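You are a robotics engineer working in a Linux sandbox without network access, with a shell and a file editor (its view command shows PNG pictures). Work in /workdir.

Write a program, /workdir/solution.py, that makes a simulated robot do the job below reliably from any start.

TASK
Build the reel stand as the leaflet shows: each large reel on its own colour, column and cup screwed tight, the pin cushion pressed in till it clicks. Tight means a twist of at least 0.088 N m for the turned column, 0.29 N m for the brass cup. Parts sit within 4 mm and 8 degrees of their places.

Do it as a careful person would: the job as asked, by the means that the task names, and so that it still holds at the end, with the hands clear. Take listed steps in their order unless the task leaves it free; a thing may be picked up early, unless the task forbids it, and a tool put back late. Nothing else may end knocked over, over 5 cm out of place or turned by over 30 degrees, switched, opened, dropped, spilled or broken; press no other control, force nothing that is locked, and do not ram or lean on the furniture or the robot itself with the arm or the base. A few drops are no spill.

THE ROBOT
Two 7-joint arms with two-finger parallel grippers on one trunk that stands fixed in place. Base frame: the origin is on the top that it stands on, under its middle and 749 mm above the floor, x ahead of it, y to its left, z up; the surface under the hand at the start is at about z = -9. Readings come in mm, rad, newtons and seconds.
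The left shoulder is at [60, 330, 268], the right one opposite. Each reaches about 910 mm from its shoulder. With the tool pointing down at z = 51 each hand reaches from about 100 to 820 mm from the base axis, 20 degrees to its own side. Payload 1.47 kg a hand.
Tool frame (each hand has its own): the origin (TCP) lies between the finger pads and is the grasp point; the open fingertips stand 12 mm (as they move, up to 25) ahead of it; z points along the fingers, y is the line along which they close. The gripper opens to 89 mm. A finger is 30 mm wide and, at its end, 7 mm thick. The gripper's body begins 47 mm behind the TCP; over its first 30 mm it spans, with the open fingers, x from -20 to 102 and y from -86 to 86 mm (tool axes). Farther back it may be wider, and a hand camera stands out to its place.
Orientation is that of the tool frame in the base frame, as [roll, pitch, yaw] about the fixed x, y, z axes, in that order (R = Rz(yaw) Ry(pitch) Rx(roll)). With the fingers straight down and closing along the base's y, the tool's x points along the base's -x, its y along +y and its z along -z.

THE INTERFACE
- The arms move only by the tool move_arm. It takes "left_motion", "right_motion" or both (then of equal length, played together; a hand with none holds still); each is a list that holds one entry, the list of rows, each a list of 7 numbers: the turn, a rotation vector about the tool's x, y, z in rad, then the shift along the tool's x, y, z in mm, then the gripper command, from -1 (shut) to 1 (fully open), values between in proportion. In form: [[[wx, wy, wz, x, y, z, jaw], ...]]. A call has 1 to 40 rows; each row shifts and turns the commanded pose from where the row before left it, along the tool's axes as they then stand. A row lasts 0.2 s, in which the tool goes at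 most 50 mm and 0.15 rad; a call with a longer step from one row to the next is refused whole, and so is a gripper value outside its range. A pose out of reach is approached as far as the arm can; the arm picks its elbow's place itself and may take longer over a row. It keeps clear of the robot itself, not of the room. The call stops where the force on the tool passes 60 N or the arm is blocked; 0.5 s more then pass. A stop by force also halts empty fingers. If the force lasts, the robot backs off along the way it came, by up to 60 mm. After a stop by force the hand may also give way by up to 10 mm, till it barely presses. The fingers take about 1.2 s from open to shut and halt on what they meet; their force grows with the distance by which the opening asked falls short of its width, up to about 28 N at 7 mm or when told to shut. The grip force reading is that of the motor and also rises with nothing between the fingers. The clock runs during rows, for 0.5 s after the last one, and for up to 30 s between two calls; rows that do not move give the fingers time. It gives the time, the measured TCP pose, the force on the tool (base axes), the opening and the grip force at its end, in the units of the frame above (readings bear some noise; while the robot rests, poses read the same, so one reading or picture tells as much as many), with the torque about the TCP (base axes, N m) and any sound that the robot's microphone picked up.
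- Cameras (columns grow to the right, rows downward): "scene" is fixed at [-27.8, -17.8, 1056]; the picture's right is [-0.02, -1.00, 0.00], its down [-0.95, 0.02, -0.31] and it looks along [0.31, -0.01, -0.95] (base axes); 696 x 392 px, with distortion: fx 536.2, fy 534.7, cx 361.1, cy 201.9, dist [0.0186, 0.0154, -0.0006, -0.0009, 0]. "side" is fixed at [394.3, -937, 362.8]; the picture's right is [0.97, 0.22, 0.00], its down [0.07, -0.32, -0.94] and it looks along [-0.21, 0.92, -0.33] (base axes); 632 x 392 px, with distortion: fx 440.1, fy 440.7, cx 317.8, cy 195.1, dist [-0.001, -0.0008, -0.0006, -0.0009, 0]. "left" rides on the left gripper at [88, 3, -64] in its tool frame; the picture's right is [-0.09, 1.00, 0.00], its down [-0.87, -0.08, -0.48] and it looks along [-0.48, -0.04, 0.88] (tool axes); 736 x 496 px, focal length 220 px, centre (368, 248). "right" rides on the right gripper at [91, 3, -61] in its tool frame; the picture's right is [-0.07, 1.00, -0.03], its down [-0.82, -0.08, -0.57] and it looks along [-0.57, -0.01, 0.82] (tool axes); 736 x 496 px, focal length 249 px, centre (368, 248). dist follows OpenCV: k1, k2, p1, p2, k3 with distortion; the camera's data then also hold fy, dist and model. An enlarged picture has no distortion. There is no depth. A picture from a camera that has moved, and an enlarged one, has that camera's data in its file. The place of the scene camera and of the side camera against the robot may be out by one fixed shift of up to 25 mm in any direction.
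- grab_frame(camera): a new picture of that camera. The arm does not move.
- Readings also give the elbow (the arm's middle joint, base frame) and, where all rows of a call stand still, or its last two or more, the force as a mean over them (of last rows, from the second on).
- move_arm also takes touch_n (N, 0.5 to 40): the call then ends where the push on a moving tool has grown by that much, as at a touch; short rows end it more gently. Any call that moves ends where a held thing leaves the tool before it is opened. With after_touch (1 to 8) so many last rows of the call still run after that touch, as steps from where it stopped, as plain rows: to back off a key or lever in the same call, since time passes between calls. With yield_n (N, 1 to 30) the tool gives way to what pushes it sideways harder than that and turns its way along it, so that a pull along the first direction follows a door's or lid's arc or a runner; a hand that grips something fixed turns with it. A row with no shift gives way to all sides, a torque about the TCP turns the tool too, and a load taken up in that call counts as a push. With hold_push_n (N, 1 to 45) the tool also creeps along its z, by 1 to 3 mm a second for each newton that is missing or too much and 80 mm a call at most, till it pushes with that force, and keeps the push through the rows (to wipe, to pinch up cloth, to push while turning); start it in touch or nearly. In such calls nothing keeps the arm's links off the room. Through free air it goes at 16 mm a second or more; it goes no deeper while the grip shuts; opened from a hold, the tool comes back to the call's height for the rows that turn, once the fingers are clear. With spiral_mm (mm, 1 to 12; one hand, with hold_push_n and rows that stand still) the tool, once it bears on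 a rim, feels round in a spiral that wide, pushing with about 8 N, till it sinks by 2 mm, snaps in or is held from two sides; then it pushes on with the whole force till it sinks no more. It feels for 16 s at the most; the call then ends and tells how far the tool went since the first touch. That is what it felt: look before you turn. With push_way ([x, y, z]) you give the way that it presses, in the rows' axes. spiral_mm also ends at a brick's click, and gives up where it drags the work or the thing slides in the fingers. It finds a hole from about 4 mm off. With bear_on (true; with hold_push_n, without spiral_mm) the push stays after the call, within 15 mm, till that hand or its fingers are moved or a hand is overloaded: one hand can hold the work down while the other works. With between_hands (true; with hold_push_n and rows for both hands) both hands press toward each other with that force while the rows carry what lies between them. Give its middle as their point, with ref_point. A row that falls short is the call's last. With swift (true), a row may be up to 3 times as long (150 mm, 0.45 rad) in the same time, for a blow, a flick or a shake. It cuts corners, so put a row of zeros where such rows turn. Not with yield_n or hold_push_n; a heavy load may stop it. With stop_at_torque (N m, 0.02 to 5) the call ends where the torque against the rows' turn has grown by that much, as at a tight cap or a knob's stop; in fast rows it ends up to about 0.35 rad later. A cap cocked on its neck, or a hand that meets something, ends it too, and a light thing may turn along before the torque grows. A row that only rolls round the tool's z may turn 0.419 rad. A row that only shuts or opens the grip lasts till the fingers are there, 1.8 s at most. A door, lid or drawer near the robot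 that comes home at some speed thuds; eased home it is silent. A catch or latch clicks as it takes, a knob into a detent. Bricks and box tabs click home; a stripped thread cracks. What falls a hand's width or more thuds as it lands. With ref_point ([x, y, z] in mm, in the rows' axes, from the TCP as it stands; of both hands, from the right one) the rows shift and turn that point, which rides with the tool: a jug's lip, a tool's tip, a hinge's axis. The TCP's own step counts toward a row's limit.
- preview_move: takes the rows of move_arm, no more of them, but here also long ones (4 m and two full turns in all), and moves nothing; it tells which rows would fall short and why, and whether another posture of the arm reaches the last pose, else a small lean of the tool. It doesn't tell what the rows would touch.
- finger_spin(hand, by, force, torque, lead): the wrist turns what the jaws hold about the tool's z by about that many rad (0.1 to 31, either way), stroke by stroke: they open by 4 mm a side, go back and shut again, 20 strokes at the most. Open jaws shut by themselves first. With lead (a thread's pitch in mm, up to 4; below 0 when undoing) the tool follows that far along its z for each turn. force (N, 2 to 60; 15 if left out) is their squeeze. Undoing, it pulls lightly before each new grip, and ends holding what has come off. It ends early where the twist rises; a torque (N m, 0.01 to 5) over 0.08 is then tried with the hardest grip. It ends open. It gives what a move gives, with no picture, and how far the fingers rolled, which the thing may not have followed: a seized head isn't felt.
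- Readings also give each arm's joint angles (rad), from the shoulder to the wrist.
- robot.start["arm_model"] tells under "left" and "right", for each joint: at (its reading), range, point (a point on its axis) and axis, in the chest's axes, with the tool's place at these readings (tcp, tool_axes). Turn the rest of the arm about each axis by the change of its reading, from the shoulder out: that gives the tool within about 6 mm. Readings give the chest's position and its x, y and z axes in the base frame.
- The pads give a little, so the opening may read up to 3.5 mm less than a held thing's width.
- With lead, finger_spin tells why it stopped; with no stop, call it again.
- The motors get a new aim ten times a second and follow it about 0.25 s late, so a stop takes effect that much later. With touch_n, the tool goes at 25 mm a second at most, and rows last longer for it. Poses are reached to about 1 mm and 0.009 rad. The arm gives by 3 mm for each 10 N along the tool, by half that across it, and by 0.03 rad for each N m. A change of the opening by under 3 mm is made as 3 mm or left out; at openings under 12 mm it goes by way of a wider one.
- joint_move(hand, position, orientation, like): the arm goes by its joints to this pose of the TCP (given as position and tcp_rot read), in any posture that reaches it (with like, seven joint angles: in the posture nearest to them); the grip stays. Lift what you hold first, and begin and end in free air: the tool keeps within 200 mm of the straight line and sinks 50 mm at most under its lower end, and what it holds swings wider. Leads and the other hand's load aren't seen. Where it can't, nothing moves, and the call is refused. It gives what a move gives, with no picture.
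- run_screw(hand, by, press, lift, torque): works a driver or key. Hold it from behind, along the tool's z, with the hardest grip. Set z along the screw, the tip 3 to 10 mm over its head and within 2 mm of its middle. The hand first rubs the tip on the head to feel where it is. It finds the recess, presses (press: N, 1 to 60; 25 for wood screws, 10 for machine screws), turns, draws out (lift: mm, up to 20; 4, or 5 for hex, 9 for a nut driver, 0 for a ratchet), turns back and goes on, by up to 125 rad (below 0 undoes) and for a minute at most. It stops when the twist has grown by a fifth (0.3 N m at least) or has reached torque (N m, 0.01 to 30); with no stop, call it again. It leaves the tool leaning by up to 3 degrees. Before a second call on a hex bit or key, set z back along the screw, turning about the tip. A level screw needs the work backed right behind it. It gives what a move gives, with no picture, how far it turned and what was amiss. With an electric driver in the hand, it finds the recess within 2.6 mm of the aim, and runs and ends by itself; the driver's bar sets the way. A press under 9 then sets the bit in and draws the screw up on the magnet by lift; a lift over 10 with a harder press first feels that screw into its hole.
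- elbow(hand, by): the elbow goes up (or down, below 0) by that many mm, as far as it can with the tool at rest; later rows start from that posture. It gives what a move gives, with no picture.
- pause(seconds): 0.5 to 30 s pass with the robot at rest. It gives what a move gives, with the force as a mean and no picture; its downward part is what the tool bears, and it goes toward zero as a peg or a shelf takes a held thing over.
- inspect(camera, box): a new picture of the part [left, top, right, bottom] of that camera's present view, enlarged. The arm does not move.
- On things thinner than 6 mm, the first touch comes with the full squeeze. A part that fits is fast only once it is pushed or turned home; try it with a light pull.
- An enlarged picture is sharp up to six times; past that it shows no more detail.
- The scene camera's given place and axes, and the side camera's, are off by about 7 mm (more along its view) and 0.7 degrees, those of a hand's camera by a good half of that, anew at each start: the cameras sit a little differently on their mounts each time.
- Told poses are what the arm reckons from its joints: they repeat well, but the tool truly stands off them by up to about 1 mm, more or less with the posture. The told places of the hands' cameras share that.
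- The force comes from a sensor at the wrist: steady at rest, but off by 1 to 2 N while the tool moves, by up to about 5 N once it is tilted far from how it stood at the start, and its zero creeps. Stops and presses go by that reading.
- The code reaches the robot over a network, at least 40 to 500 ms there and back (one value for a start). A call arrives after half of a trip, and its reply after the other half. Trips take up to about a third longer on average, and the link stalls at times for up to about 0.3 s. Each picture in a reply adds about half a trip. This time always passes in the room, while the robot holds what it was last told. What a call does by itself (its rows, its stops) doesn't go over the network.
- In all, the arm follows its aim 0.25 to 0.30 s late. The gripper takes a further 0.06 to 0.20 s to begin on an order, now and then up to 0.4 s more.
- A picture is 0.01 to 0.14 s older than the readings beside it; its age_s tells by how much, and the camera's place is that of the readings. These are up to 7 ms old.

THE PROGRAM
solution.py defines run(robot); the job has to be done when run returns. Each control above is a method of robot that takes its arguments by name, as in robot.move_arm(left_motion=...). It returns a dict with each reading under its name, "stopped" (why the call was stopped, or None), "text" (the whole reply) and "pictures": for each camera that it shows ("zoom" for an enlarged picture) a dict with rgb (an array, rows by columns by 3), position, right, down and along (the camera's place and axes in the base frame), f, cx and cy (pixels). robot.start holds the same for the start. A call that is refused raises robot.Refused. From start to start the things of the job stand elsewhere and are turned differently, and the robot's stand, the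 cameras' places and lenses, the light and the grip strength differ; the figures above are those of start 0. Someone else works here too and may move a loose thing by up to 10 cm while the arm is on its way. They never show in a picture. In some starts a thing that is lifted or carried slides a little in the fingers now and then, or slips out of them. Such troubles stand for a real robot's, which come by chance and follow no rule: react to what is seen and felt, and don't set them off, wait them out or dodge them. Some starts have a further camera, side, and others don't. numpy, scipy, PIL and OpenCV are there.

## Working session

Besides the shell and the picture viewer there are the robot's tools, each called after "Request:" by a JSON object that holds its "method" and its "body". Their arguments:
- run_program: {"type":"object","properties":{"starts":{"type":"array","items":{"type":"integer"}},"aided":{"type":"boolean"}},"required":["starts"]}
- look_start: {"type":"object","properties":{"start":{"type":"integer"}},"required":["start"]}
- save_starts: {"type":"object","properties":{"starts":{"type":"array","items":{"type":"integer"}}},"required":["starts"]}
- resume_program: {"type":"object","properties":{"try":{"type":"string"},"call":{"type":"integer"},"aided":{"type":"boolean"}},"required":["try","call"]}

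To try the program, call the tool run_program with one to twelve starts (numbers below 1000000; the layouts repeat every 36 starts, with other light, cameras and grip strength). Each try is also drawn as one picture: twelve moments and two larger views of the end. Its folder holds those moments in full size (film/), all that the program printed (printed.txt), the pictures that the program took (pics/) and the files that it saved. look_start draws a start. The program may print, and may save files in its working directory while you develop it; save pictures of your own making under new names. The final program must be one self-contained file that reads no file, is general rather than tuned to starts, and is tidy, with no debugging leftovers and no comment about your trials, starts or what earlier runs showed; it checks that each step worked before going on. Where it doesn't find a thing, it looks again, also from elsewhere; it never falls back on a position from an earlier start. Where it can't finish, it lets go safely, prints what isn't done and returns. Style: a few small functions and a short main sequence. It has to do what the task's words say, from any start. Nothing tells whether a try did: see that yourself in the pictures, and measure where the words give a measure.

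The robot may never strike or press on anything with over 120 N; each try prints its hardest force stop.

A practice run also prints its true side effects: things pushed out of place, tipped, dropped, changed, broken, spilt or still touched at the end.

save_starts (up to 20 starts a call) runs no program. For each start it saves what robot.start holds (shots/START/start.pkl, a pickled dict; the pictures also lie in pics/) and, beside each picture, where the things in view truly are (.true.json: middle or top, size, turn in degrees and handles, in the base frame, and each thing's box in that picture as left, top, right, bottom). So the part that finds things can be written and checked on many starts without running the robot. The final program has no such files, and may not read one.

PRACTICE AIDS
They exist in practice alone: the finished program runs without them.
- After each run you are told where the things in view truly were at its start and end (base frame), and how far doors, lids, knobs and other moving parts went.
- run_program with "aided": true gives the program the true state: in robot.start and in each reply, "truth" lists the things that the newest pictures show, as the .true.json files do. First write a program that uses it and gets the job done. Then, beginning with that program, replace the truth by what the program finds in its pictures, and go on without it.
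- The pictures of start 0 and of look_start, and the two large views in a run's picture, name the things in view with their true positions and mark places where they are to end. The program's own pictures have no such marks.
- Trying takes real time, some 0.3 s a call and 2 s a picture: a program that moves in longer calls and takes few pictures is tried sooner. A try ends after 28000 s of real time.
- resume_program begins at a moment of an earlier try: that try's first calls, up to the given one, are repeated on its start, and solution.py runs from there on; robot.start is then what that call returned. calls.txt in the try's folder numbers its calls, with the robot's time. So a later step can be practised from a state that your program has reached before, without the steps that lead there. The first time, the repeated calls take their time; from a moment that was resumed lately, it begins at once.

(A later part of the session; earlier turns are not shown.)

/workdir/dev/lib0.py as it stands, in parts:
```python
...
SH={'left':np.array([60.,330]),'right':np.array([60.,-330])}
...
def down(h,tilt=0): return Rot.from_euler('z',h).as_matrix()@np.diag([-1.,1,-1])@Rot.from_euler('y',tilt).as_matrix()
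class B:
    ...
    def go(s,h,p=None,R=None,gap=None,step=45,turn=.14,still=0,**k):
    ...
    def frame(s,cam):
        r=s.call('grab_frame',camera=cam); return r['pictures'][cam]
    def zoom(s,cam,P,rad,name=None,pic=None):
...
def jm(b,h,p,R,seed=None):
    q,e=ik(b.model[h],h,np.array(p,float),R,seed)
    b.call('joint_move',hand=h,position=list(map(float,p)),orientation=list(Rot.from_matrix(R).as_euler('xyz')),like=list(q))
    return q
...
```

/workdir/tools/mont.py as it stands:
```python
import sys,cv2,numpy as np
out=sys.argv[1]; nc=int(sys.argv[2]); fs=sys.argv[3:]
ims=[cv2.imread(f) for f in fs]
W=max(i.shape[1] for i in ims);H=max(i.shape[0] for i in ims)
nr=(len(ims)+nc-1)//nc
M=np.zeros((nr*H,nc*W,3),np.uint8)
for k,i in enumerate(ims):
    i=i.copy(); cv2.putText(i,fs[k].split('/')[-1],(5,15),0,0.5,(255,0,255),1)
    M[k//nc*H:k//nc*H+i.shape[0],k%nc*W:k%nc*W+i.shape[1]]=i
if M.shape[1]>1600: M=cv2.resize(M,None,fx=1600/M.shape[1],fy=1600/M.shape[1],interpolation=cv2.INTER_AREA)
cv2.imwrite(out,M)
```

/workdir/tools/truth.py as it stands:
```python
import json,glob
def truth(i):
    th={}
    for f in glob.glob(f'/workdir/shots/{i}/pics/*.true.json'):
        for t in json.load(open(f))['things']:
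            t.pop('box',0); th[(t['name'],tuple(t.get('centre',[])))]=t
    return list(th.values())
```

View /tmp/m1.png

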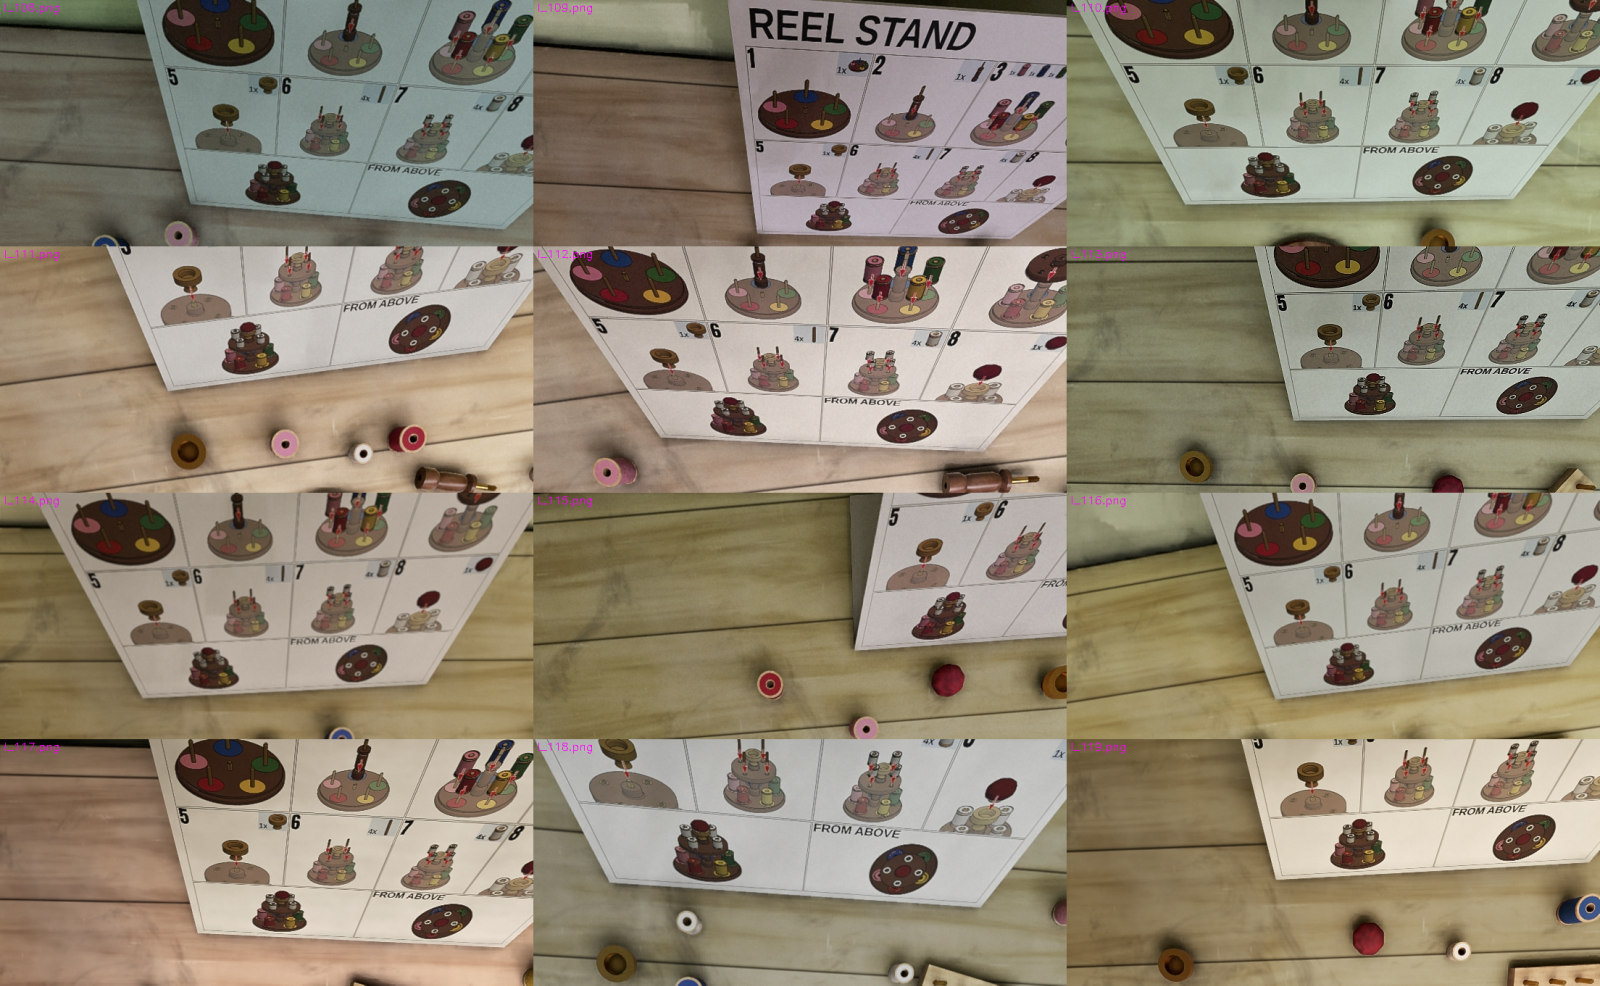

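View /tmp/m2.png

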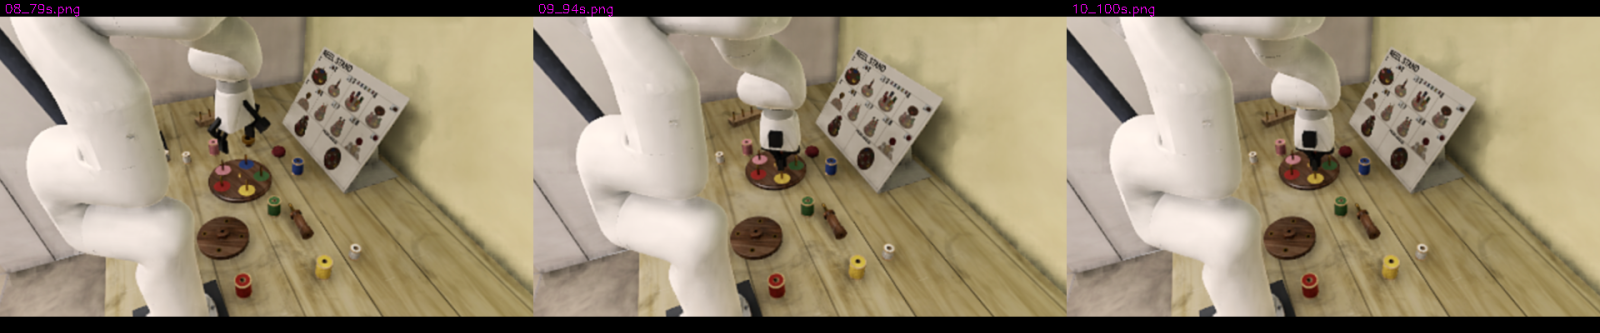

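```bash
mkdir -p /workdir/src; cd /workdir; cat > src/a_head.py <<'E'
"""Builds the reel stand with two arms, guided by the hand cameras and the wrist sensors.

Lengths are in mm, angles in rad; a pose is a 4 x 4 matrix in the base frame.
"""
from dataclasses import dataclass, replace
from itertools import product

import cv2
import numpy as np
from numpy import pi
from numpy.linalg import inv, norm
from scipy.optimize import least_squares, linear_sum_assignment
from scipy.spatial.transform import Rotation


class Failed(Exception):
    """A step did not work out."""


# ---------------------------------------------------------------- poses

def shift(x=0.0, y=0.0, z=0.0):
    pose = np.eye(4)
    pose[:3, 3] = x, y, z
    return pose


def turn(x=0.0, y=0.0, z=0.0):
    pose = np.eye(4)
    pose[:3, :3] = Rotation.from_rotvec([x, y, z]).as_matrix()
    return pose


def nudge(six):
    return shift(*six[:3]) @ turn(*six[3:])


def place(pose):
    return pose[:3, 3]


def rotvec(pose):
    return Rotation.from_matrix(pose[:3, :3]).as_rotvec()


def apply(pose, points):
    return np.asarray(points) @ pose[:3, :3].T + place(pose)


def unit(vectors):
    return vectors / (norm(vectors, axis=-1, keepdims=True) + 1e-9)


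def wrap(angle):
    return (angle + pi) % (2 * pi) - pi


def bearing(vector):
    return np.arctan2(vector[1], vector[0])


def around(count, span=2 * pi):
    return np.arange(count) * span / count


def circle(count, radius=1.0):
    angles = around(count)
    return radius * np.c_[np.cos(angles), np.sin(angles), 0 * angles]

E
cat > /tmp/v1.py <<'E'
import pickle,cv2,numpy as np,os
D=pickle.load(open('/workdir/runs/008_start3/data.pkl','rb'))
print(type(D), list(D)[:60] if isinstance(D,dict) else len(D))
E
python3 /tmp/v1.py; ls runs/004_start3 runs/005_start3 runs/008_start3 runs/009_start39 | tr '\n' ' '
```

```text
<class 'list'> 25
runs/004_start3: calls.txt film film.png l1.pkl l1.png l2.pkl l2.png l3.pkl l3.png l4.pkl l4.png pics printed.txt solution.py  runs/005_start3: calls.txt film film.png pics printed.txt solution.py  runs/008_start3: calls.txt data.pkl film film.png pics printed.txt solution.py  runs/009_start39: a.pkl a.png b.pkl b.png c.pkl c.png calls.txt d.pkl d.png e.pkl e.png film film.png pics printed.txt solution.py 
```

```bash
cd /workdir; ls runs/005_start3/pics | grep png | tr '\n' ' '; python3 tools/mont.py /tmp/m1.png 5 $(ls runs/005_start3/pics/*zoom.png | head -20) runs/009_start39/{a,e}.png
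```

```text
000_left.png 000_right.png 000_scene.png 000_side.png 004_left.png 005_right.png 006_scene.png 007_side.png ls: cannot access 'runs/005_start3/pics/*zoom.png': No such file or directory
```

View /tmp/m1.png

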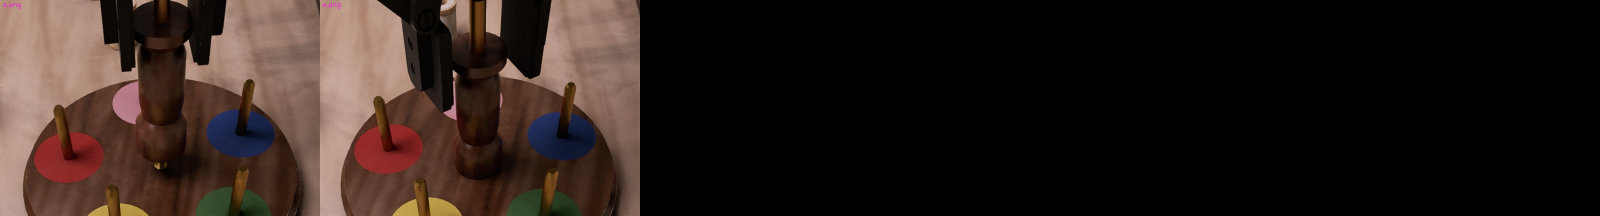

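```bash
cd /workdir; cat > dev/e10.py <<'E'
def run(robot):
    b=B(robot); b.model=robot.start['arm_model']; out={'survey':[],'cal':[],'part':[]}
    for h in SH:
        p,R=b.pose(h); b.go(h,[min(p[0],420),p[1],380])
    park={h:np.array([350,np.sign(SH[h][1])*400,400]) for h in SH}
    for h in sorted(SH,key=lambda h:-abs(b.pose(h)[0][1])): jm(b,h,park[h],down(np.pi))
    def keep(z,h,lst,name=''):
        z['hand']=h; z['pose']=b.pose(h); z['name']=name; out[lst].append(z)
    base=np.array([309,-6,9.])
    P={'right':[('red',[467,-102,15],32),('small',[333,-155,8],26),('column',[406,-183,6],62),('tier',[229,-303,8],70),('cushion',[472,-378,10],34)],'left':[('cup',[462,180,10],34),('block',[297,310,15],75),('pin',[291,293,25],28)]}
    for h in SH:
        az=np.arctan2(*(base[:2]-SH[h])[::-1])
        for d,z,tl in ((0,280,0),(0,170,.4),(0,170,-.3),(-2.1,140,0),(0,140,0),(2.1,140,0)):
            R=down(az+np.pi+d,tl)
            if z==280: jm(b,h,[*base[:2],0]-R[:,2]*z,R)
            else: b.go(h,[*base[:2],0]-R[:,2]*z,R)
            keep(b.zoom(h,[*base[:2],15],100),h,'cal')
        for n,p,rad in P[h]:
            p=np.array(p,float); az=np.arctan2(*(p[:2]-SH[h])[::-1])
            for d,off,z,tl in ((0,-70 if n!='tier' else 0,150,.2),(-1.6,0,125,0),(1.6,0,125,0),(1.6,130,120,-.5)):
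                R=down(az+np.pi+d,tl); q=p+down(az+np.pi+d)[:,0]*off; q[2]=z
                b.go(h,[*b.pose(h)[0][:2],200])
                try: jm(b,h,[*q[:2],200],R)
                except robot.Refused as e: print(e); continue
                b.go(h,q,R); keep(b.zoom(h,p,rad),h,'part',n)
        b.go(h,[*b.pose(h)[0][:2],200]); jm(b,h,park[h],down(np.pi))
    pickle.dump(out,open('data.pkl','wb'))
E
cat dev/lib0.py dev/e10.py > solution.py
```

```text
(no output)
```

Request:
{"method": "run_program", "body": {"starts": [111], "aided": true}}

```text
start 111: the program ran to its end; ended at 215 s after 162 calls; force stops 0; side effects: pressed on wall pier with the arm or base; picture: runs/014_start111/film.png
truly, at the start (base frame, mm): reel stand base middle [309.0, -6.0, 18.0], turned -93.0 degrees; large red reel middle [467.0, -102.0, 13.0], turned 49.0 degrees; large yellow reel middle [150.0, 39.0, 13.0], turned 128.0 degrees; large green reel middle [402.0, -413.0, 13.0], turned -14.0 degrees; large blue reel middle [234.0, 221.0, 13.0], turned -176.0 degrees; large pink reel middle [466.0, 58.0, 13.0], turned -23.0 degrees; upper tier middle [229.0, -303.0, 5.0], turned -4.0 degrees; brass pin middle [279.0, 259.0, 18.0], turned -32.0 degrees; small white reel middle [333.0, -155.0, 6.0], turned -128.0 degrees; brass pin middle [291.0, 293.0, 18.0], turned 141.0 degrees; small white reel middle [265.0, 148.0, 6.0], turned 137.0 degrees; brass pin middle [304.0, 327.0, 18.0], turned 147.0 degrees; small white reel middle [451.0, -44.0, 6.0], turned 27.0 degrees; brass pin middle [316.0, 361.0, 18.0], turned -136.0 degrees; small white reel middle [414.0, -308.0, 6.0], turned -154.0 degrees; turned column middle [406.0, -183.0, 6.0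], turned 80.0 degrees
truly, at the end (base frame, mm): reel stand base middle [309.0, -6.0, 18.0], turned -93.0 degrees; large red reel middle [467.0, -102.0, 13.0], turned 49.0 degrees; large yellow reel middle [150.0, 39.0, 13.0], turned 128.0 degrees; large green reel middle [402.0, -413.0, 13.0], turned -14.0 degrees; large blue reel middle [234.0, 221.0, 13.0], turned -176.0 degrees; large pink reel middle [466.0, 58.0, 13.0], turned -23.0 degrees; upper tier middle [229.0, -303.0, 5.0], turned -4.0 degrees; brass pin middle [279.0, 259.0, 18.0], turned -32.0 degrees; small white reel middle [333.0, -155.0, 6.0], turned -128.0 degrees; brass pin middle [291.0, 293.0, 18.0], turned 141.0 degrees; small white reel middle [265.0, 148.0, 6.0], turned 137.0 degrees; brass pin middle [304.0, 327.0, 18.0], turned 147.0 degrees; small white reel middle [451.0, -44.0, 6.0], turned 27.0 degrees; brass pin middle [316.0, 361.0, 18.0], turned -136.0 degrees; small white reel middle [414.0, -308.0, 6.0], turned -154.0 degrees; turned column middle [406.0, -183.0, 6.0], turned 80.0 degrees
STOP stopped in row 2 (left hand): the arm was blocked (forearm on something outside); the commanded pose is now the measured one
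STOP stopped in row 1 (left hand): the arm was blocked (forearm on something outside); the commanded pose is now the measured one
STOP stopped in row 2 (left hand): the arm was blocked; the commanded pose is now the measured one
STOP stopped in row 1 (left hand): the arm was blocked (forearm on something outside); the commanded pose is now the measured one
```

```bash
cd /workdir; python3 - <<'E'
import pickle,cv2,numpy as np,glob,os
D=pickle.load(open('runs/014_start111/data.pkl','rb'))
fs=[]
for i,p in enumerate(D['part']):
    f=f'/tmp/{i}_{p["name"]}.png'; cv2.imwrite(f,p['rgb'][:,100:636,::-1]); fs.append(f)
os.system('python3 tools/mont.py /tmp/m1.png 6 '+' '.join(fs[i] for i in range(len(fs)) if i%4!=2))
E
```

```text
(no output)
```

View /tmp/m1.png

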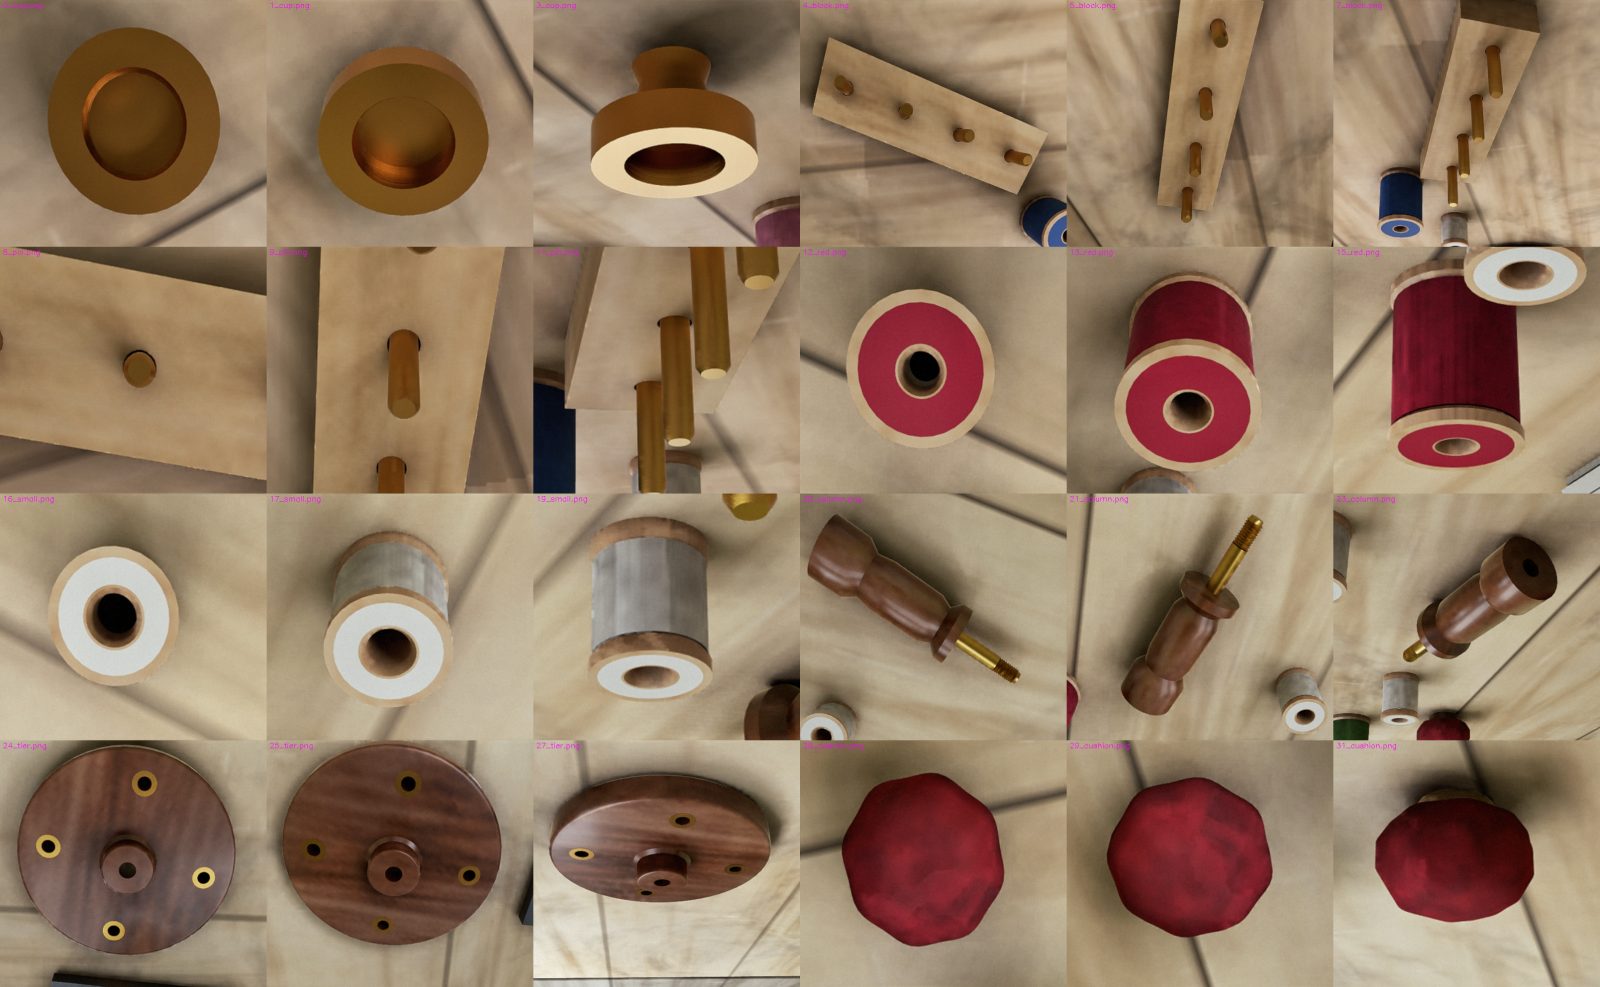

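```bash
cd /workdir; python3 - <<'E'
import pickle,numpy as np
np.set_printoptions(precision=2,suppress=True)
D=pickle.load(open('runs/014_start111/data.pkl','rb'))
for i,p in enumerate(D['part'][:12]): print(i,p['name'],p['pose'][0],p['pose'][1][:,2])
E
ls runs/014_start111/film; python3 tools/mont.py /tmp/m1.png 3 runs/014_start111/film/0[345]*.png runs/014_start111/pics/000_{scene,side}.png shots/7/pics/000_scene.png
```

```text
0 cup [396.7 204.1 150.2] [ 0.19 -0.07 -0.98]
1 cup [462.2 180.4 124.8] [ 0. -0. -1.]
2 cup [462.  180.3 124.8] [-0.  0. -1.]
3 cup [503.7 302.6 119.8] [-0.16 -0.45 -0.88]
4 block [219.9 340.2 155.5] [ 0.18  0.04 -0.98]
5 block [297.2 311.2 125.5] [-0. -0. -1.]
6 block [297.  309.8 125.4] [-0.  0. -1.]
7 block [305.9 440.2 194. ] [-0.03 -0.48 -0.88]
8 pin [222.8 306.4 200.9] [ 0.2  -0.03 -0.98]
9 pin [290.3 293.1 124.5] [-0.  0. -1.]
10 pin [289.8 292.6 125.3] [-0.  0. -1.]
11 pin [307.5 422.5 120. ] [-0.06 -0.48 -0.88]
00_0s.png
01_20s.png
02_33s.png
03_51s.png
04_64s.png
05_84s.png
06_97s.png
07_116s.png
08_133s.png
09_163s.png
10_186s.png
11_215s.png
```

View /tmp/m1.png

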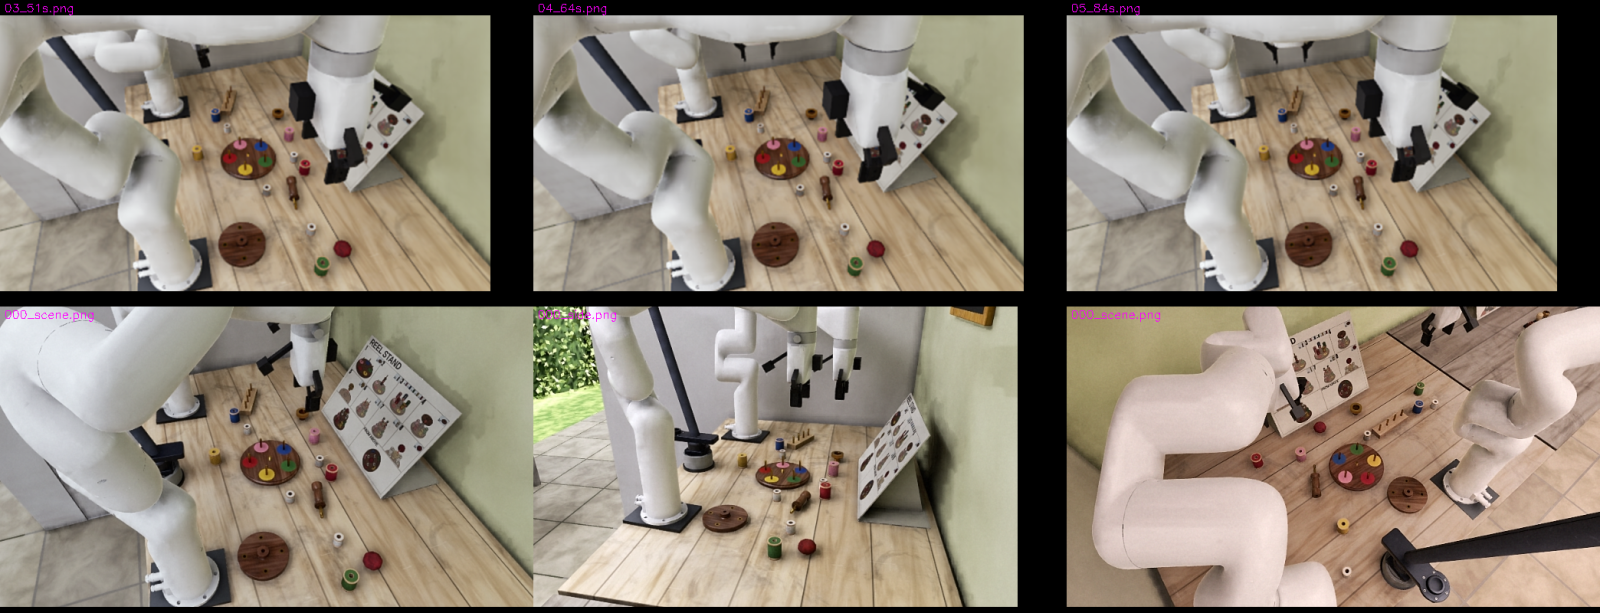

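```bash
cd /workdir; cat > src/b_shapes.py <<'E'

# ---------------------------------------------------------------- shapes

@dataclass
class Shape:
    """Turned bodies, further visible edges, and discs (x, y, z, radius) that fill the volume."""
    bodies: tuple = ()
    edges: tuple = ()
    discs: tuple = ()

    def __add__(self, other):
        return Shape(self.bodies + other.bodies, self.edges + other.edges, self.discs + other.discs)

    def moved(self, to=(0, 0, 0), scale=1.0):
        return Shape(tuple((at * scale + to, profile * scale) for at, profile in self.bodies),
                     tuple(edge * scale + to for edge in self.edges),
                     tuple(np.multiply(disc, scale) + [*to, 0] for disc in self.discs))


def subdivide(corners, step=4):
    corners = np.array(corners, float)
    runs = [np.linspace(a, b, int(norm(b - a) / step) + 1, endpoint=False)
            for a, b in zip(corners, corners[1:])]
    return np.vstack(runs + [corners[-1]])


def turned(*profile):
    """A body of revolution, given as (radius, height) from the foot up."""
    closed = np.vstack([(0, profile[0][1]), subdivide(profile), (0, profile[-1][1])])
    return Shape(bodies=((np.zeros(3), closed),), discs=tuple((0, 0, z, r) for r, z in subdivide(profile, 10)))


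def line(*corners):
    points = subdivide(corners)
    return Shape(edges=(np.stack([points[:-1], points[1:]], 1),))


def rings(height, *radii):
    return sum((line(*(circle(48, r) + [0, 0, height])[np.arange(-1, 48)]) for r in radii), Shape())


def copies(shape, places):
    return sum((shape.moved(at) for at in places), Shape())


def silhouette(profile, eye):
    """The edges of a turned body's mesh that lie between faces toward and away from the eye."""
    mesh = profile[:, :1, None] * circle(48) + profile[:, 1:, None] * [0, 0, 1]
    beside = np.roll(mesh, 1, 1)
    facing = (np.cross(mesh[1:] - beside[:-1], beside[1:] - mesh[:-1]) * (eye - mesh[1:])).sum(-1) > 0
    along = np.stack([mesh[:-1], mesh[1:]], 2)[facing != np.roll(facing, -1, 1)]
    across = np.stack([mesh, beside], 2)[1:-1][facing[1:] != facing[:-1]]
    return np.vstack([along, across])


def hidden(shape, points, eye):
    rays = points[:, None] + unit(eye - points)[:, None] * np.geomspace(1, 160, 45)[:, None]
    covered = np.zeros(len(points), bool)
    for at, profile in shape.bodies:
        x, y, z = (rays - at).T
        covered |= (np.hypot(x, y) < np.interp(z, profile[:, 1], profile[:, 0], 0, 0) - 0.25).any(0)
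    return covered


def outline(shape, pose, eye, count):
    """Points and tangents, spread over the edges of the shape that are seen from the eye."""
    eye = apply(inv(pose), eye)
    edges = np.vstack([*shape.edges, *(silhouette(profile, eye - at) + at for at, profile in shape.bodies)])
    edges = edges[~hidden(shape, edges.mean(1), eye)]
    lengths = np.cumsum(np.minimum(norm(edges[:, 1] - edges[:, 0], axis=1), 4))
    edges = apply(pose, edges[np.searchsorted(lengths, around(count, lengths[-1]))])
    return edges.mean(1), unit(edges[:, 1] - edges[:, 0])


SPOTS = circle(5, 62) + [0, 0, 18]
HOLES = circle(4, 43) + [0, 0, 15]
SLOTS = np.array([[x, 0, 20] for x in (-54, -18, 18, 54)])
BASE = (turned((90, 0), (90, 16), (88, 18))
        + copies(rings(0, 21.5) + turned((3.5, 0), (3.5, 34), (2.4, 36)), SPOTS))
COLUMN = turned((15, 0), (15, 18), (11, 24), (12.5, 40), (12, 52), (9, 62), (15, 67), (15, 72),
                (4, 72), (4, 108), (2.5, 110)) + rings(72, 15)
LARGE = turned((17, 0), (17, 3), (16, 3), (16, 41), (17, 41), (17, 44)) + rings(44, 17, 14.5, 5.5)
SMALL = turned((12.5, 0), (12.5, 3), (12, 3), (12, 27), (12.5, 27), (12.5, 30)) + rings(30, 12.5, 10.7, 5.5)
TIER = (turned((61, 0), (61, 13.5), (59.5, 15), (14, 15), (14, 27), (13, 28)) + rings(28, 4.5)
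        + copies(rings(0, 4, 7), HOLES))
CUP = turned((11, 0), (11, 3), (8, 12), (22, 19), (22, 31)) + rings(31, 22, 13.2)
PIN = turned((2.4, 0), (3.5, 2), (3.5, 42), (2.4, 44))
CUSHION = turned((12.5, 0), (12.5, 8), (18, 11), (21.5, 16), (21.5, 21), (18, 26), (12, 29), (5, 30))
BLOCK = (line((-72, -18, 20), (72, -18, 20), (72, 18, 20), (-72, 18, 20), (-72, -18, 20))
         + Shape(discs=tuple((x, y, 20, 10) for x in range(-64, 65, 8) for y in (-9, 9))))

E
cat > src/c_vision.py <<'E'

# ---------------------------------------------------------------- seeing

class View:
    """A hand camera's picture. `mount` is that camera's correction, shared by all its views."""

    def __init__(self, picture, mount):
        self.image = np.log(picture["rgb"].astype(np.float32) + 15)
        self.size = complex(*self.image.shape[1::-1])
        self.focal, self.centre = picture["f"], complex(picture["cx"] - 0.5, picture["cy"] - 0.5)
        self.told = shift(*picture["position"])
        self.told[:3, :3] = np.transpose([picture[axis] for axis in ("right", "down", "along")])
        self.mount = mount
        self.screens = []

    @property
    def pose(self):
        return self.told @ self.mount

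    def project(self, points):
        """Pixels as complex numbers, column + 1j * row."""
        x, y, z = np.moveaxis(apply(inv(self.pose), points), -1, 0)
        return self.centre + self.focal * (x + 1j * y) / np.maximum(z, 1)

    def border(self, pixels):
        rest = self.size - 1 - 1j - pixels
        return np.minimum(np.minimum(pixels.real, pixels.imag), np.minimum(rest.real, rest.imag))

    def colours(self, pixels, blur=0.7):
        return cv2.remap(cv2.GaussianBlur(self.image, (0, 0), blur), np.float32(pixels.real),
                         np.float32(pixels.imag), cv2.INTER_CUBIC, borderMode=cv2.BORDER_REPLICATE)

    def outline(self, shape, pose, count):
        eye = place(self.pose)
        points, tangents = outline(shape, pose, eye, count)
        seen = self.border(self.project(points)) > 3
        for screen, at in self.screens:
            seen &= ~hidden(screen, apply(inv(at), points), apply(inv(at), eye))
        if seen.sum() < 12:
            raise Failed("the thing is out of view")
        return points[seen], tangents[seen]


class Chart:
    """The directions of the edges in some views, laid out on level planes over a part of the table."""

    def __init__(self, views, low, high, step):
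        self.views, self.step, self.planes = views, step, {}
        self.cells = np.moveaxis(np.mgrid[low[0]:high[0]:step, low[1]:high[1]:step], 0, -1)

    def plane(self, z):
        if z not in self.planes:
            points = np.insert(self.cells, 2, z, axis=2)
            total, weights = 0, 0.01
            for view in self.views:
                pixels, rays = view.project(points), place(view.pose) - points
                weight = np.clip(view.border(pixels) / 8, 0, 1) * unit(rays)[..., 2] ** 6
                image = view.colours(pixels, 0.5 * self.step * view.focal / max(rays[0, 0, 2], 50))
                dx, dy = np.gradient(cv2.GaussianBlur(image, (0, 0), 0.6), axis=(0, 1))
                slopes = (dx + 1j * dy) ** 2
                total += weight * slopes.sum(2) / (abs(slopes).sum(2) + 0.06 ** 2)
                weights += weight
            self.planes[z] = np.complex64(total / weights)
        return self.planes[z]

    def match(self, points, tangents):
        """For each cell, how well the edges agree with an outline that is shifted there."""
        score = np.zeros(self.cells.shape[:2], np.float32)
        for point, tangent in zip(np.rint(points / self.step).astype(int), tangents):
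            agreement = -(self.plane(point[2] * self.step) * complex(np.exp(-2j * bearing(tangent)))).real
            score += np.roll(agreement, -point[:2], (0, 1))
        return score / len(points)


def nearest_edges(view, points, tangents, reach):
    """Searches across an outline for edges: their pixels, the normals (in mm a pixel), their strengths."""
    pixels = view.project(points)
    along = view.project(points + 0.1 * tangents) - pixels
    along /= abs(along) + 1e-12
    per_mm = view.focal / apply(inv(view.pose), points)[:, 2].mean()
    steps = np.arange(-int(2 * reach * per_mm) - 4, int(2 * reach * per_mm) + 5) / 2
    lines = pixels[:, None] + 1j * along[:, None] * steps
    left, right = (view.colours(lines + side * along[:, None], 1.2) for side in (-1, 1))
    across = norm((left + right)[:, 4:] - (left + right)[:, :-4], axis=2) / 2
    strength = across / (across + 0.06 + norm(left - right, axis=2)[:, 2:-2])
    peaks = (across[:, 1:-1] >= across[:, 2:]) & (across[:, 1:-1] >= across[:, :-2])
    strength, steps = strength[:, 1:-1] * peaks, steps[3:-3]
    strength *= 1 - 0.4 * (steps / steps[0]) ** 2
    return pixels + 1j * along * steps[strength.argmax(1)], 1j * along / per_mm, strength.max(1)


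def fit(view, shape, guess, slack, reach=2.5):
    """Draws a shape onto the picture's edges. Gives its pose and the share of its outline that is there.

    `slack` tells how far the pose may differ from the guess along and about the shape's own axes.
    """
    change = np.zeros(6)
    for width in np.geomspace(reach, 0.5, 6):
        pose = guess @ nudge(change * slack)
        points, tangents = view.outline(shape, pose, 300)
        pixels, normals, strength = nearest_edges(view, points, tangents, width)
        points = apply(inv(pose), points)

        def misses(trial):
            offsets = view.project(apply(guess @ nudge(trial * slack), points)) - pixels
            return np.r_[np.arctan(3 * (offsets * normals.conj()).real / width) * strength, trial]

        change = least_squares(misses, change, method="lm", max_nfev=100).x
    return guess @ nudge(change * slack), np.mean(strength > 0.4)

E
cat > tools/dv.py <<'E'
import pickle,glob,sys,os,time
for f in sorted(glob.glob('/workdir/src/[a-y]_*.py')): exec(compile(open(f).read(),f,'exec'))
np.set_printoptions(precision=2,suppress=True,linewidth=170)
def T4(pr):
    T=np.eye(4); T[:3,3]=pr[0]; T[:3,:3]=pr[1]; return T
def draw(view,items,name,n=400):
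    im=np.ascontiguousarray((np.exp(view.image)-15).clip(0,255).astype('u1')[:,:,::-1])
    for (shape,pose),c in zip(items,[(0,255,0),(255,0,255),(255,255,0)]*20):
        try: P,_=view.outline(shape,pose,n)
        except Failed: continue
        for p in view.project(P): cv2.circle(im,(int(p.real*16),int(p.imag*16)),16,c,-1,cv2.LINE_AA,4)
    cv2.imwrite(name,im); return name
def mont(fs,n=3,out='/tmp/m1.png'): os.system(f'python3 /workdir/tools/mont.py {out} {n} '+' '.join(fs))
E
cat > /tmp/t1.py <<'E'
exec(open('/workdir/tools/dv.py').read())
from truth import truth
def solve(views,poses,base0):
    pts=circle(5,70)+[0,0,18]
    seen=[apply(inv(v.pose)@p,pts) for v,p in zip(views,poses)]
    def f(x):
        B=base0@nudge([*x[6:9],0,0,x[9]])
        out=[]
        for v,s in zip(views,seen):
            q=apply(inv(v.told@nudge(x[:6]))@B,pts*(1+x[10]))
            out.append((unit(q)-unit(s)).ravel()*200)
        return np.r_[np.concatenate(out)/.5,x[:3]/4,x[3:6]/.007]
    r=least_squares(f,np.zeros(11)); x=r.x
    return x,base0@nudge([*x[6:9],0,0,x[9]]),np.abs(r.fun[:-6]).max()*.5
if __name__=='__main__':
  for r in sorted(glob.glob('/workdir/runs/013*')):
    D=pickle.load(open(r+'/data.pkl','rb'))
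    t=[t for t in D['truth'].values() if 'base' in t['name']][0]; s=t['size'][0]/180
    B=shift(*t['centre'][:2],t['foot_top_z'][0])@turn(z=np.radians(t['yaw']-90))
    for h in('left','right'):
        V=[View(p,np.eye(4)) for p in D['cal'] if p['hand']==h]
        t0=time.time()
        F=[fit(v,BASE.moved(scale=s),B,np.array([9,9,9,.03,.03,.1]),8) for v in V]
        P=[]
        for v,(p,q) in zip(V,F):
            c=inv(v.pose)@p; c[:3,3]/=s; P.append(v.pose@c)
        x,B1,e=solve(V,P,B)
        print(r[-3:],h[0],'q',round(min(f[1] for f in F),2),'mount',x[:3],np.degrees(x[3:6]),'dB',place(B1)-place(B),'s',round(180*(1+x[10])/t['size'][0],4),'res %.2f'%e,'tip %.2f'%(D['touch'][h][0][2]-B1[2,3]-18*(1+x[10])))
E
PYTHONPATH=tools python3 /tmp/t1.py
```

```text
Traceback (most recent call last):
  File "/tmp/t1.py", line 1, in <module>
    exec(open('/workdir/tools/dv.py').read())
    ~~~~^^^^^^^^^^^^^^^^^^^^^^^^^^^^^^^^^^^^^
  File "<string>", line 2, in <module>
  File "/workdir/src/a_head.py", line 8, in <module>
    import cv2
ModuleNotFoundError: No module named 'cv2'
```

```bash
cd /workdir; sed -i '1a sys.path.insert(0,"/workdir/tools")' tools/dv.py; time python3 /tmp/t1.py
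```

```text
108 l q 0.43 mount [-1.4   0.29 -1.71] [-0.68 -0.28 -0.15] dB [-0.33  0.12 -0.8 ] s 0.9726 res 1.00 tip 25.92
108 r q 0.39 mount [ 2.22 -0.03 -4.82] [-0.37  0.31  0.14] dB [-0.53  0.96  1.31] s 0.9814 res 0.91 tip 23.75
109 l q 0.41 mount [ 0.57 -0.61 -0.45] [-0.14  0.19  0.04] dB [ 0.03 -0.86 -1.61] s 0.9861 res 1.03 tip 25.76
109 r q 0.41 mount [  1.32  -3.42 -11.34] [-0.23 -0.19 -0.22] dB [-0.62 -0.2  -2.01] s 1.0002 res 1.32 tip 25.91
110 l q 0.36 mount [-1.26  3.26 -4.78] [-0.08 -0.5  -0.17] dB [ 0.31 -0.26  0.13] s 0.9699 res 1.47 tip 24.60
110 r q 0.41 mount [-0.94 -2.32  4.95] [-0.5  -0.07 -0.08] dB [0.   0.43 0.34] s 0.9798 res 1.28 tip 24.71
111 l q 0.45 mount [-0.86 -4.31  2.82] [-0.51 -0.05 -0.04] dB [ 0.17  0.55 -1.67] s 0.9852 res 0.95 tip 25.84
111 r q 0.43 mount [ 1.42 -2.48  3.6 ] [-0.37  0.35  0.22] dB [-0.1   0.71 -0.08] s 0.976 res 1.35 tip 24.71
112 l q 0.42 mount [-5.15 -1.22  2.05] [-0.35  0.04  0.07] dB [-0.   -0.22 -1.21] s 0.9951 res 1.36 tip 26.10
112 r q 0.42 mount [-0.69 -2.03  1.91] [-0.71 -0.24 -0.08] dB [-0.25  0.27 -0.21] s 0.9934 res 1.19 tip 25.03
113 l q 0.4 mount [-0.97 -1.27 -1.21] [-0.11  0.2   0.24] dB [-0.4   0.6  -0.31] s 0.9783 res 0.99 tip 25.30
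113 r q 0.39 mount [-0.58  0.42 -1.83] [-0.16 -0.    0.05] dB [ 0.15  0.62 -1.04] s 0.9772 res 1.18 tip 26.05
114 l q 0.43 mount [ 3.05 -1.43  1.94] [-0.44  0.25 -0.02] dB [-0.36  0.25 -1.33] s 0.9862 res 1.13 tip 25.88
114 r q 0.37 mount [-1.04 -2.14 -0.37] [ 0.04 -0.12  0.03] dB [0.24 0.36 0.29] s 0.989 res 1.03 tip 61.41
115 l q 0.4 mount [-1.16  0.02  3.01] [-0.41 -0.11 -0.04] dB [ 0.17 -0.3   0.2 ] s 0.9664 res 1.26 tip 25.09
115 r q 0.43 mount [ 0.91  3.42 -1.29] [-0.22  0.2   0.08] dB [0.04 0.31 3.04] s 1.0028 res 0.94 tip 21.51
116 l q 0.41 mount [ 1.29 -3.74 -3.39] [-0.07 -0.03 -0.04] dB [-0.9   0.48 -1.32] s 0.9947 res 1.15 tip 25.92
116 r q 0.43 mount [-0.22  3.64  1.35] [-0.48 -0.39 -0.3 ] dB [0.63 0.62 2.29] s 1.0009 res 0.96 tip 23.20
117 l q 0.41 mount [ 0.82 -0.98  3.84] [ 0.02 -0.11 -0.05] dB [ 0.21  0.27 -0.85] s 0.9886 res 1.06 tip 25.25
117 r q 0.44 mount [2.7  2.09 0.66] [ 0.   -0.24 -0.16] dB [-0.27  0.17 -0.84] s 0.9861 res 1.43 tip 25.48
118 l q 0.43 mount [-1.27 -0.72  4.11] [-0.39  0.31  0.2 ] dB [ 0.41  0.02 -0.44] s 0.9814 res 1.26 tip 24.96
118 r q 0.47 mount [ 1.97 -1.39  3.11] [-0.47 -0.34 -0.29] dB [ 0.06 -0.04 -0.76] s 0.9855 res 1.51 tip 24.51
119 l q 0.43 mount [-1.42  1.54  1.12] [-0.23  0.23  0.11] dB [-0.37  0.61 -1.5 ] s 0.9823 res 1.27 tip 25.81
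119 r q 0.41 mount [-4.78 -2.04  0.56] [-0.34  0.24  0.3 ] dB [-0.52  0.39 -0.67] s 0.9922 res 1.16 tip 24.61
real	0m13.598s
user	0m13.600s
sys	0m0.128s
```

```bash
cd /workdir; cat > /tmp/t2.py <<'E'
exec(open('/workdir/tools/dv.py').read())
for r in sorted(glob.glob('/workdir/runs/013*'))[::3]:
    D=pickle.load(open(r+'/data.pkl','rb'))
    t=[t for t in D['truth'].values() if 'base' in t['name']][0]; s=t['size'][0]/180
    B=shift(*t['centre'][:2],t['foot_top_z'][0])@turn(z=np.radians(t['yaw']-90))
    V=[View(p,np.eye(4)) for p in D['cal']][1::3]
    out=[]
    for rad in np.arange(21,23.6,.25):
        S=copies(rings(0,rad),SPOTS).moved(scale=s); q=[];d=[]
        for v in V:
            p,qq=fit(v,S,B,np.array([9,9,9,.03,.03,.1]),8); q.append(qq)
            P,T=v.outline(S,p,300); px,n,st=nearest_edges(v,P,T,1.5); d.append(np.median(((px-v.project(P))*n.conj()).real))
        out.append((float(rad),round(float(np.mean(q)),2),round(float(np.mean(d)),2)))
    print(round(s,2),out)
E
python3 /tmp/t2.py
```

```text
1.07 [(21.0, 0.33, 0.0), (21.25, 0.37, 0.08), (21.5, 0.38, 0.08), (21.75, 0.42, 0.16), (22.0, 0.46, 0.32), (22.25, 0.54, 0.32), (22.5, 0.62, 0.37), (22.75, 0.77, 0.24), (23.0, 0.98, 0.22), (23.25, 0.98, 0.0), (23.5, 0.98, -0.22)]
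1.01 [(21.0, 0.35, 0.0), (21.25, 0.36, 0.05), (21.5, 0.4, 0.1), (21.75, 0.43, 0.26), (22.0, 0.47, 0.31), (22.25, 0.53, 0.42), (22.5, 0.62, 0.52), (22.75, 0.79, 0.31), (23.0, 0.99, 0.21), (23.25, 0.99, 0.0), (23.5, 0.99, -0.21)]
1.02 [(21.0, 0.34, 0.0), (21.25, 0.35, 0.1), (21.5, 0.38, 0.08), (21.75, 0.41, 0.08), (22.0, 0.47, 0.26), (22.25, 0.53, 0.26), (22.5, 0.6, 0.31), (22.75, 0.68, 0.21), (23.0, 0.95, 0.21), (23.25, 0.98, 0.03), (23.5, 0.98, -0.21)]
0.95 [(21.0, 0.34, 0.05), (21.25, 0.36, 0.05), (21.5, 0.39, 0.17), (21.75, 0.43, 0.25), (22.0, 0.47, 0.3), (22.25, 0.54, 0.45), (22.5, 0.65, 0.4), (22.75, 0.79, 0.2), (23.0, 0.99, 0.2), (23.25, 0.99, 0.0), (23.5, 0.99, -0.2)]
```

```bash
cd /workdir; sed -i 's/rings(0, 21.5)/rings(0, 23.25)/' src/b_shapes.py; python3 /tmp/t1.py | cut -c1-15,60-
```

```text
108 l q 0.92 modB [-0.78  0.29  0.85] s 0.9626 res 0.17 tip 24.47
108 r q 0.93 mo[-1.03  0.7   1.64] s 0.9643 res 0.33 tip 23.75
109 l q 0.9 mouB [-0.07 -0.66  0.32] s 0.9699 res 0.25 tip 24.12
109 r q 0.91 modB [-0.43 -0.33  0.1 ] s 0.962 res 0.26 tip 24.48
110 l q 0.9 mouB [ 0.49 -0.13  0.57] s 0.957 res 0.24 tip 24.38
110 r q 0.91 modB [0.27 0.24 1.15] s 0.971 res 0.21 tip 24.06
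111 l q 0.92 modB [ 0.01  0.73 -0.45] s 0.971 res 0.21 tip 24.87
111 r q 0.92 modB [-0.12  0.43  0.38] s 0.9708 res 0.20 tip 24.35
112 l q 0.93 modB [-0.21 -0.2   0.93] s 0.9759 res 0.23 tip 24.32
112 r q 0.92 modB [-0.29 -0.09  0.93] s 0.9719 res 0.24 tip 24.29
113 l q 0.91 mo[-0.24  0.86  1.32] s 0.9699 res 0.40 tip 23.82
113 r q 0.91 modB [0.28 0.41 0.89] s 0.9629 res 0.40 tip 24.37
114 l q 0.9 mou-0.56  0.38  0.41] s 0.9748 res 0.32 tip 24.36
114 r q 0.89 modB [0.13 0.62 1.02] s 0.9739 res 0.30 tip 60.96
115 l q 0.93 modB [ 0.06 -0.08  1.85] s 0.9659 res 0.20 tip 23.46
115 r q 0.91 mo[-0.22  0.11  1.17] s 0.9825 res 0.27 tip 23.74
116 l q 0.91 mo[-0.75  0.17  0.89] s 0.9676 res 0.16 tip 24.19
116 r q 0.91 modB [0.49 0.54 1.59] s 0.9765 res 0.32 tip 24.32
117 l q 0.9 mouB [0.37 0.38 0.98] s 0.9777 res 0.29 tip 23.60
117 r q 0.91 mo[0.01 0.03 0.97] s 0.9721 res 0.18 tip 23.90
118 l q 0.91 modB [0.29 0.36 0.9 ] s 0.9743 res 0.37 tip 23.74
118 r q 0.89 mo[ 0.57 -0.15 -0.09] s 0.9731 res 0.24 tip 24.06
119 l q 0.92 modB [-0.34  0.73  0.39] s 0.9687 res 0.30 tip 24.14
119 r q 0.91 modB [-0.93  0.13  0.56] s 0.9725 res 0.16 tip 23.71
```

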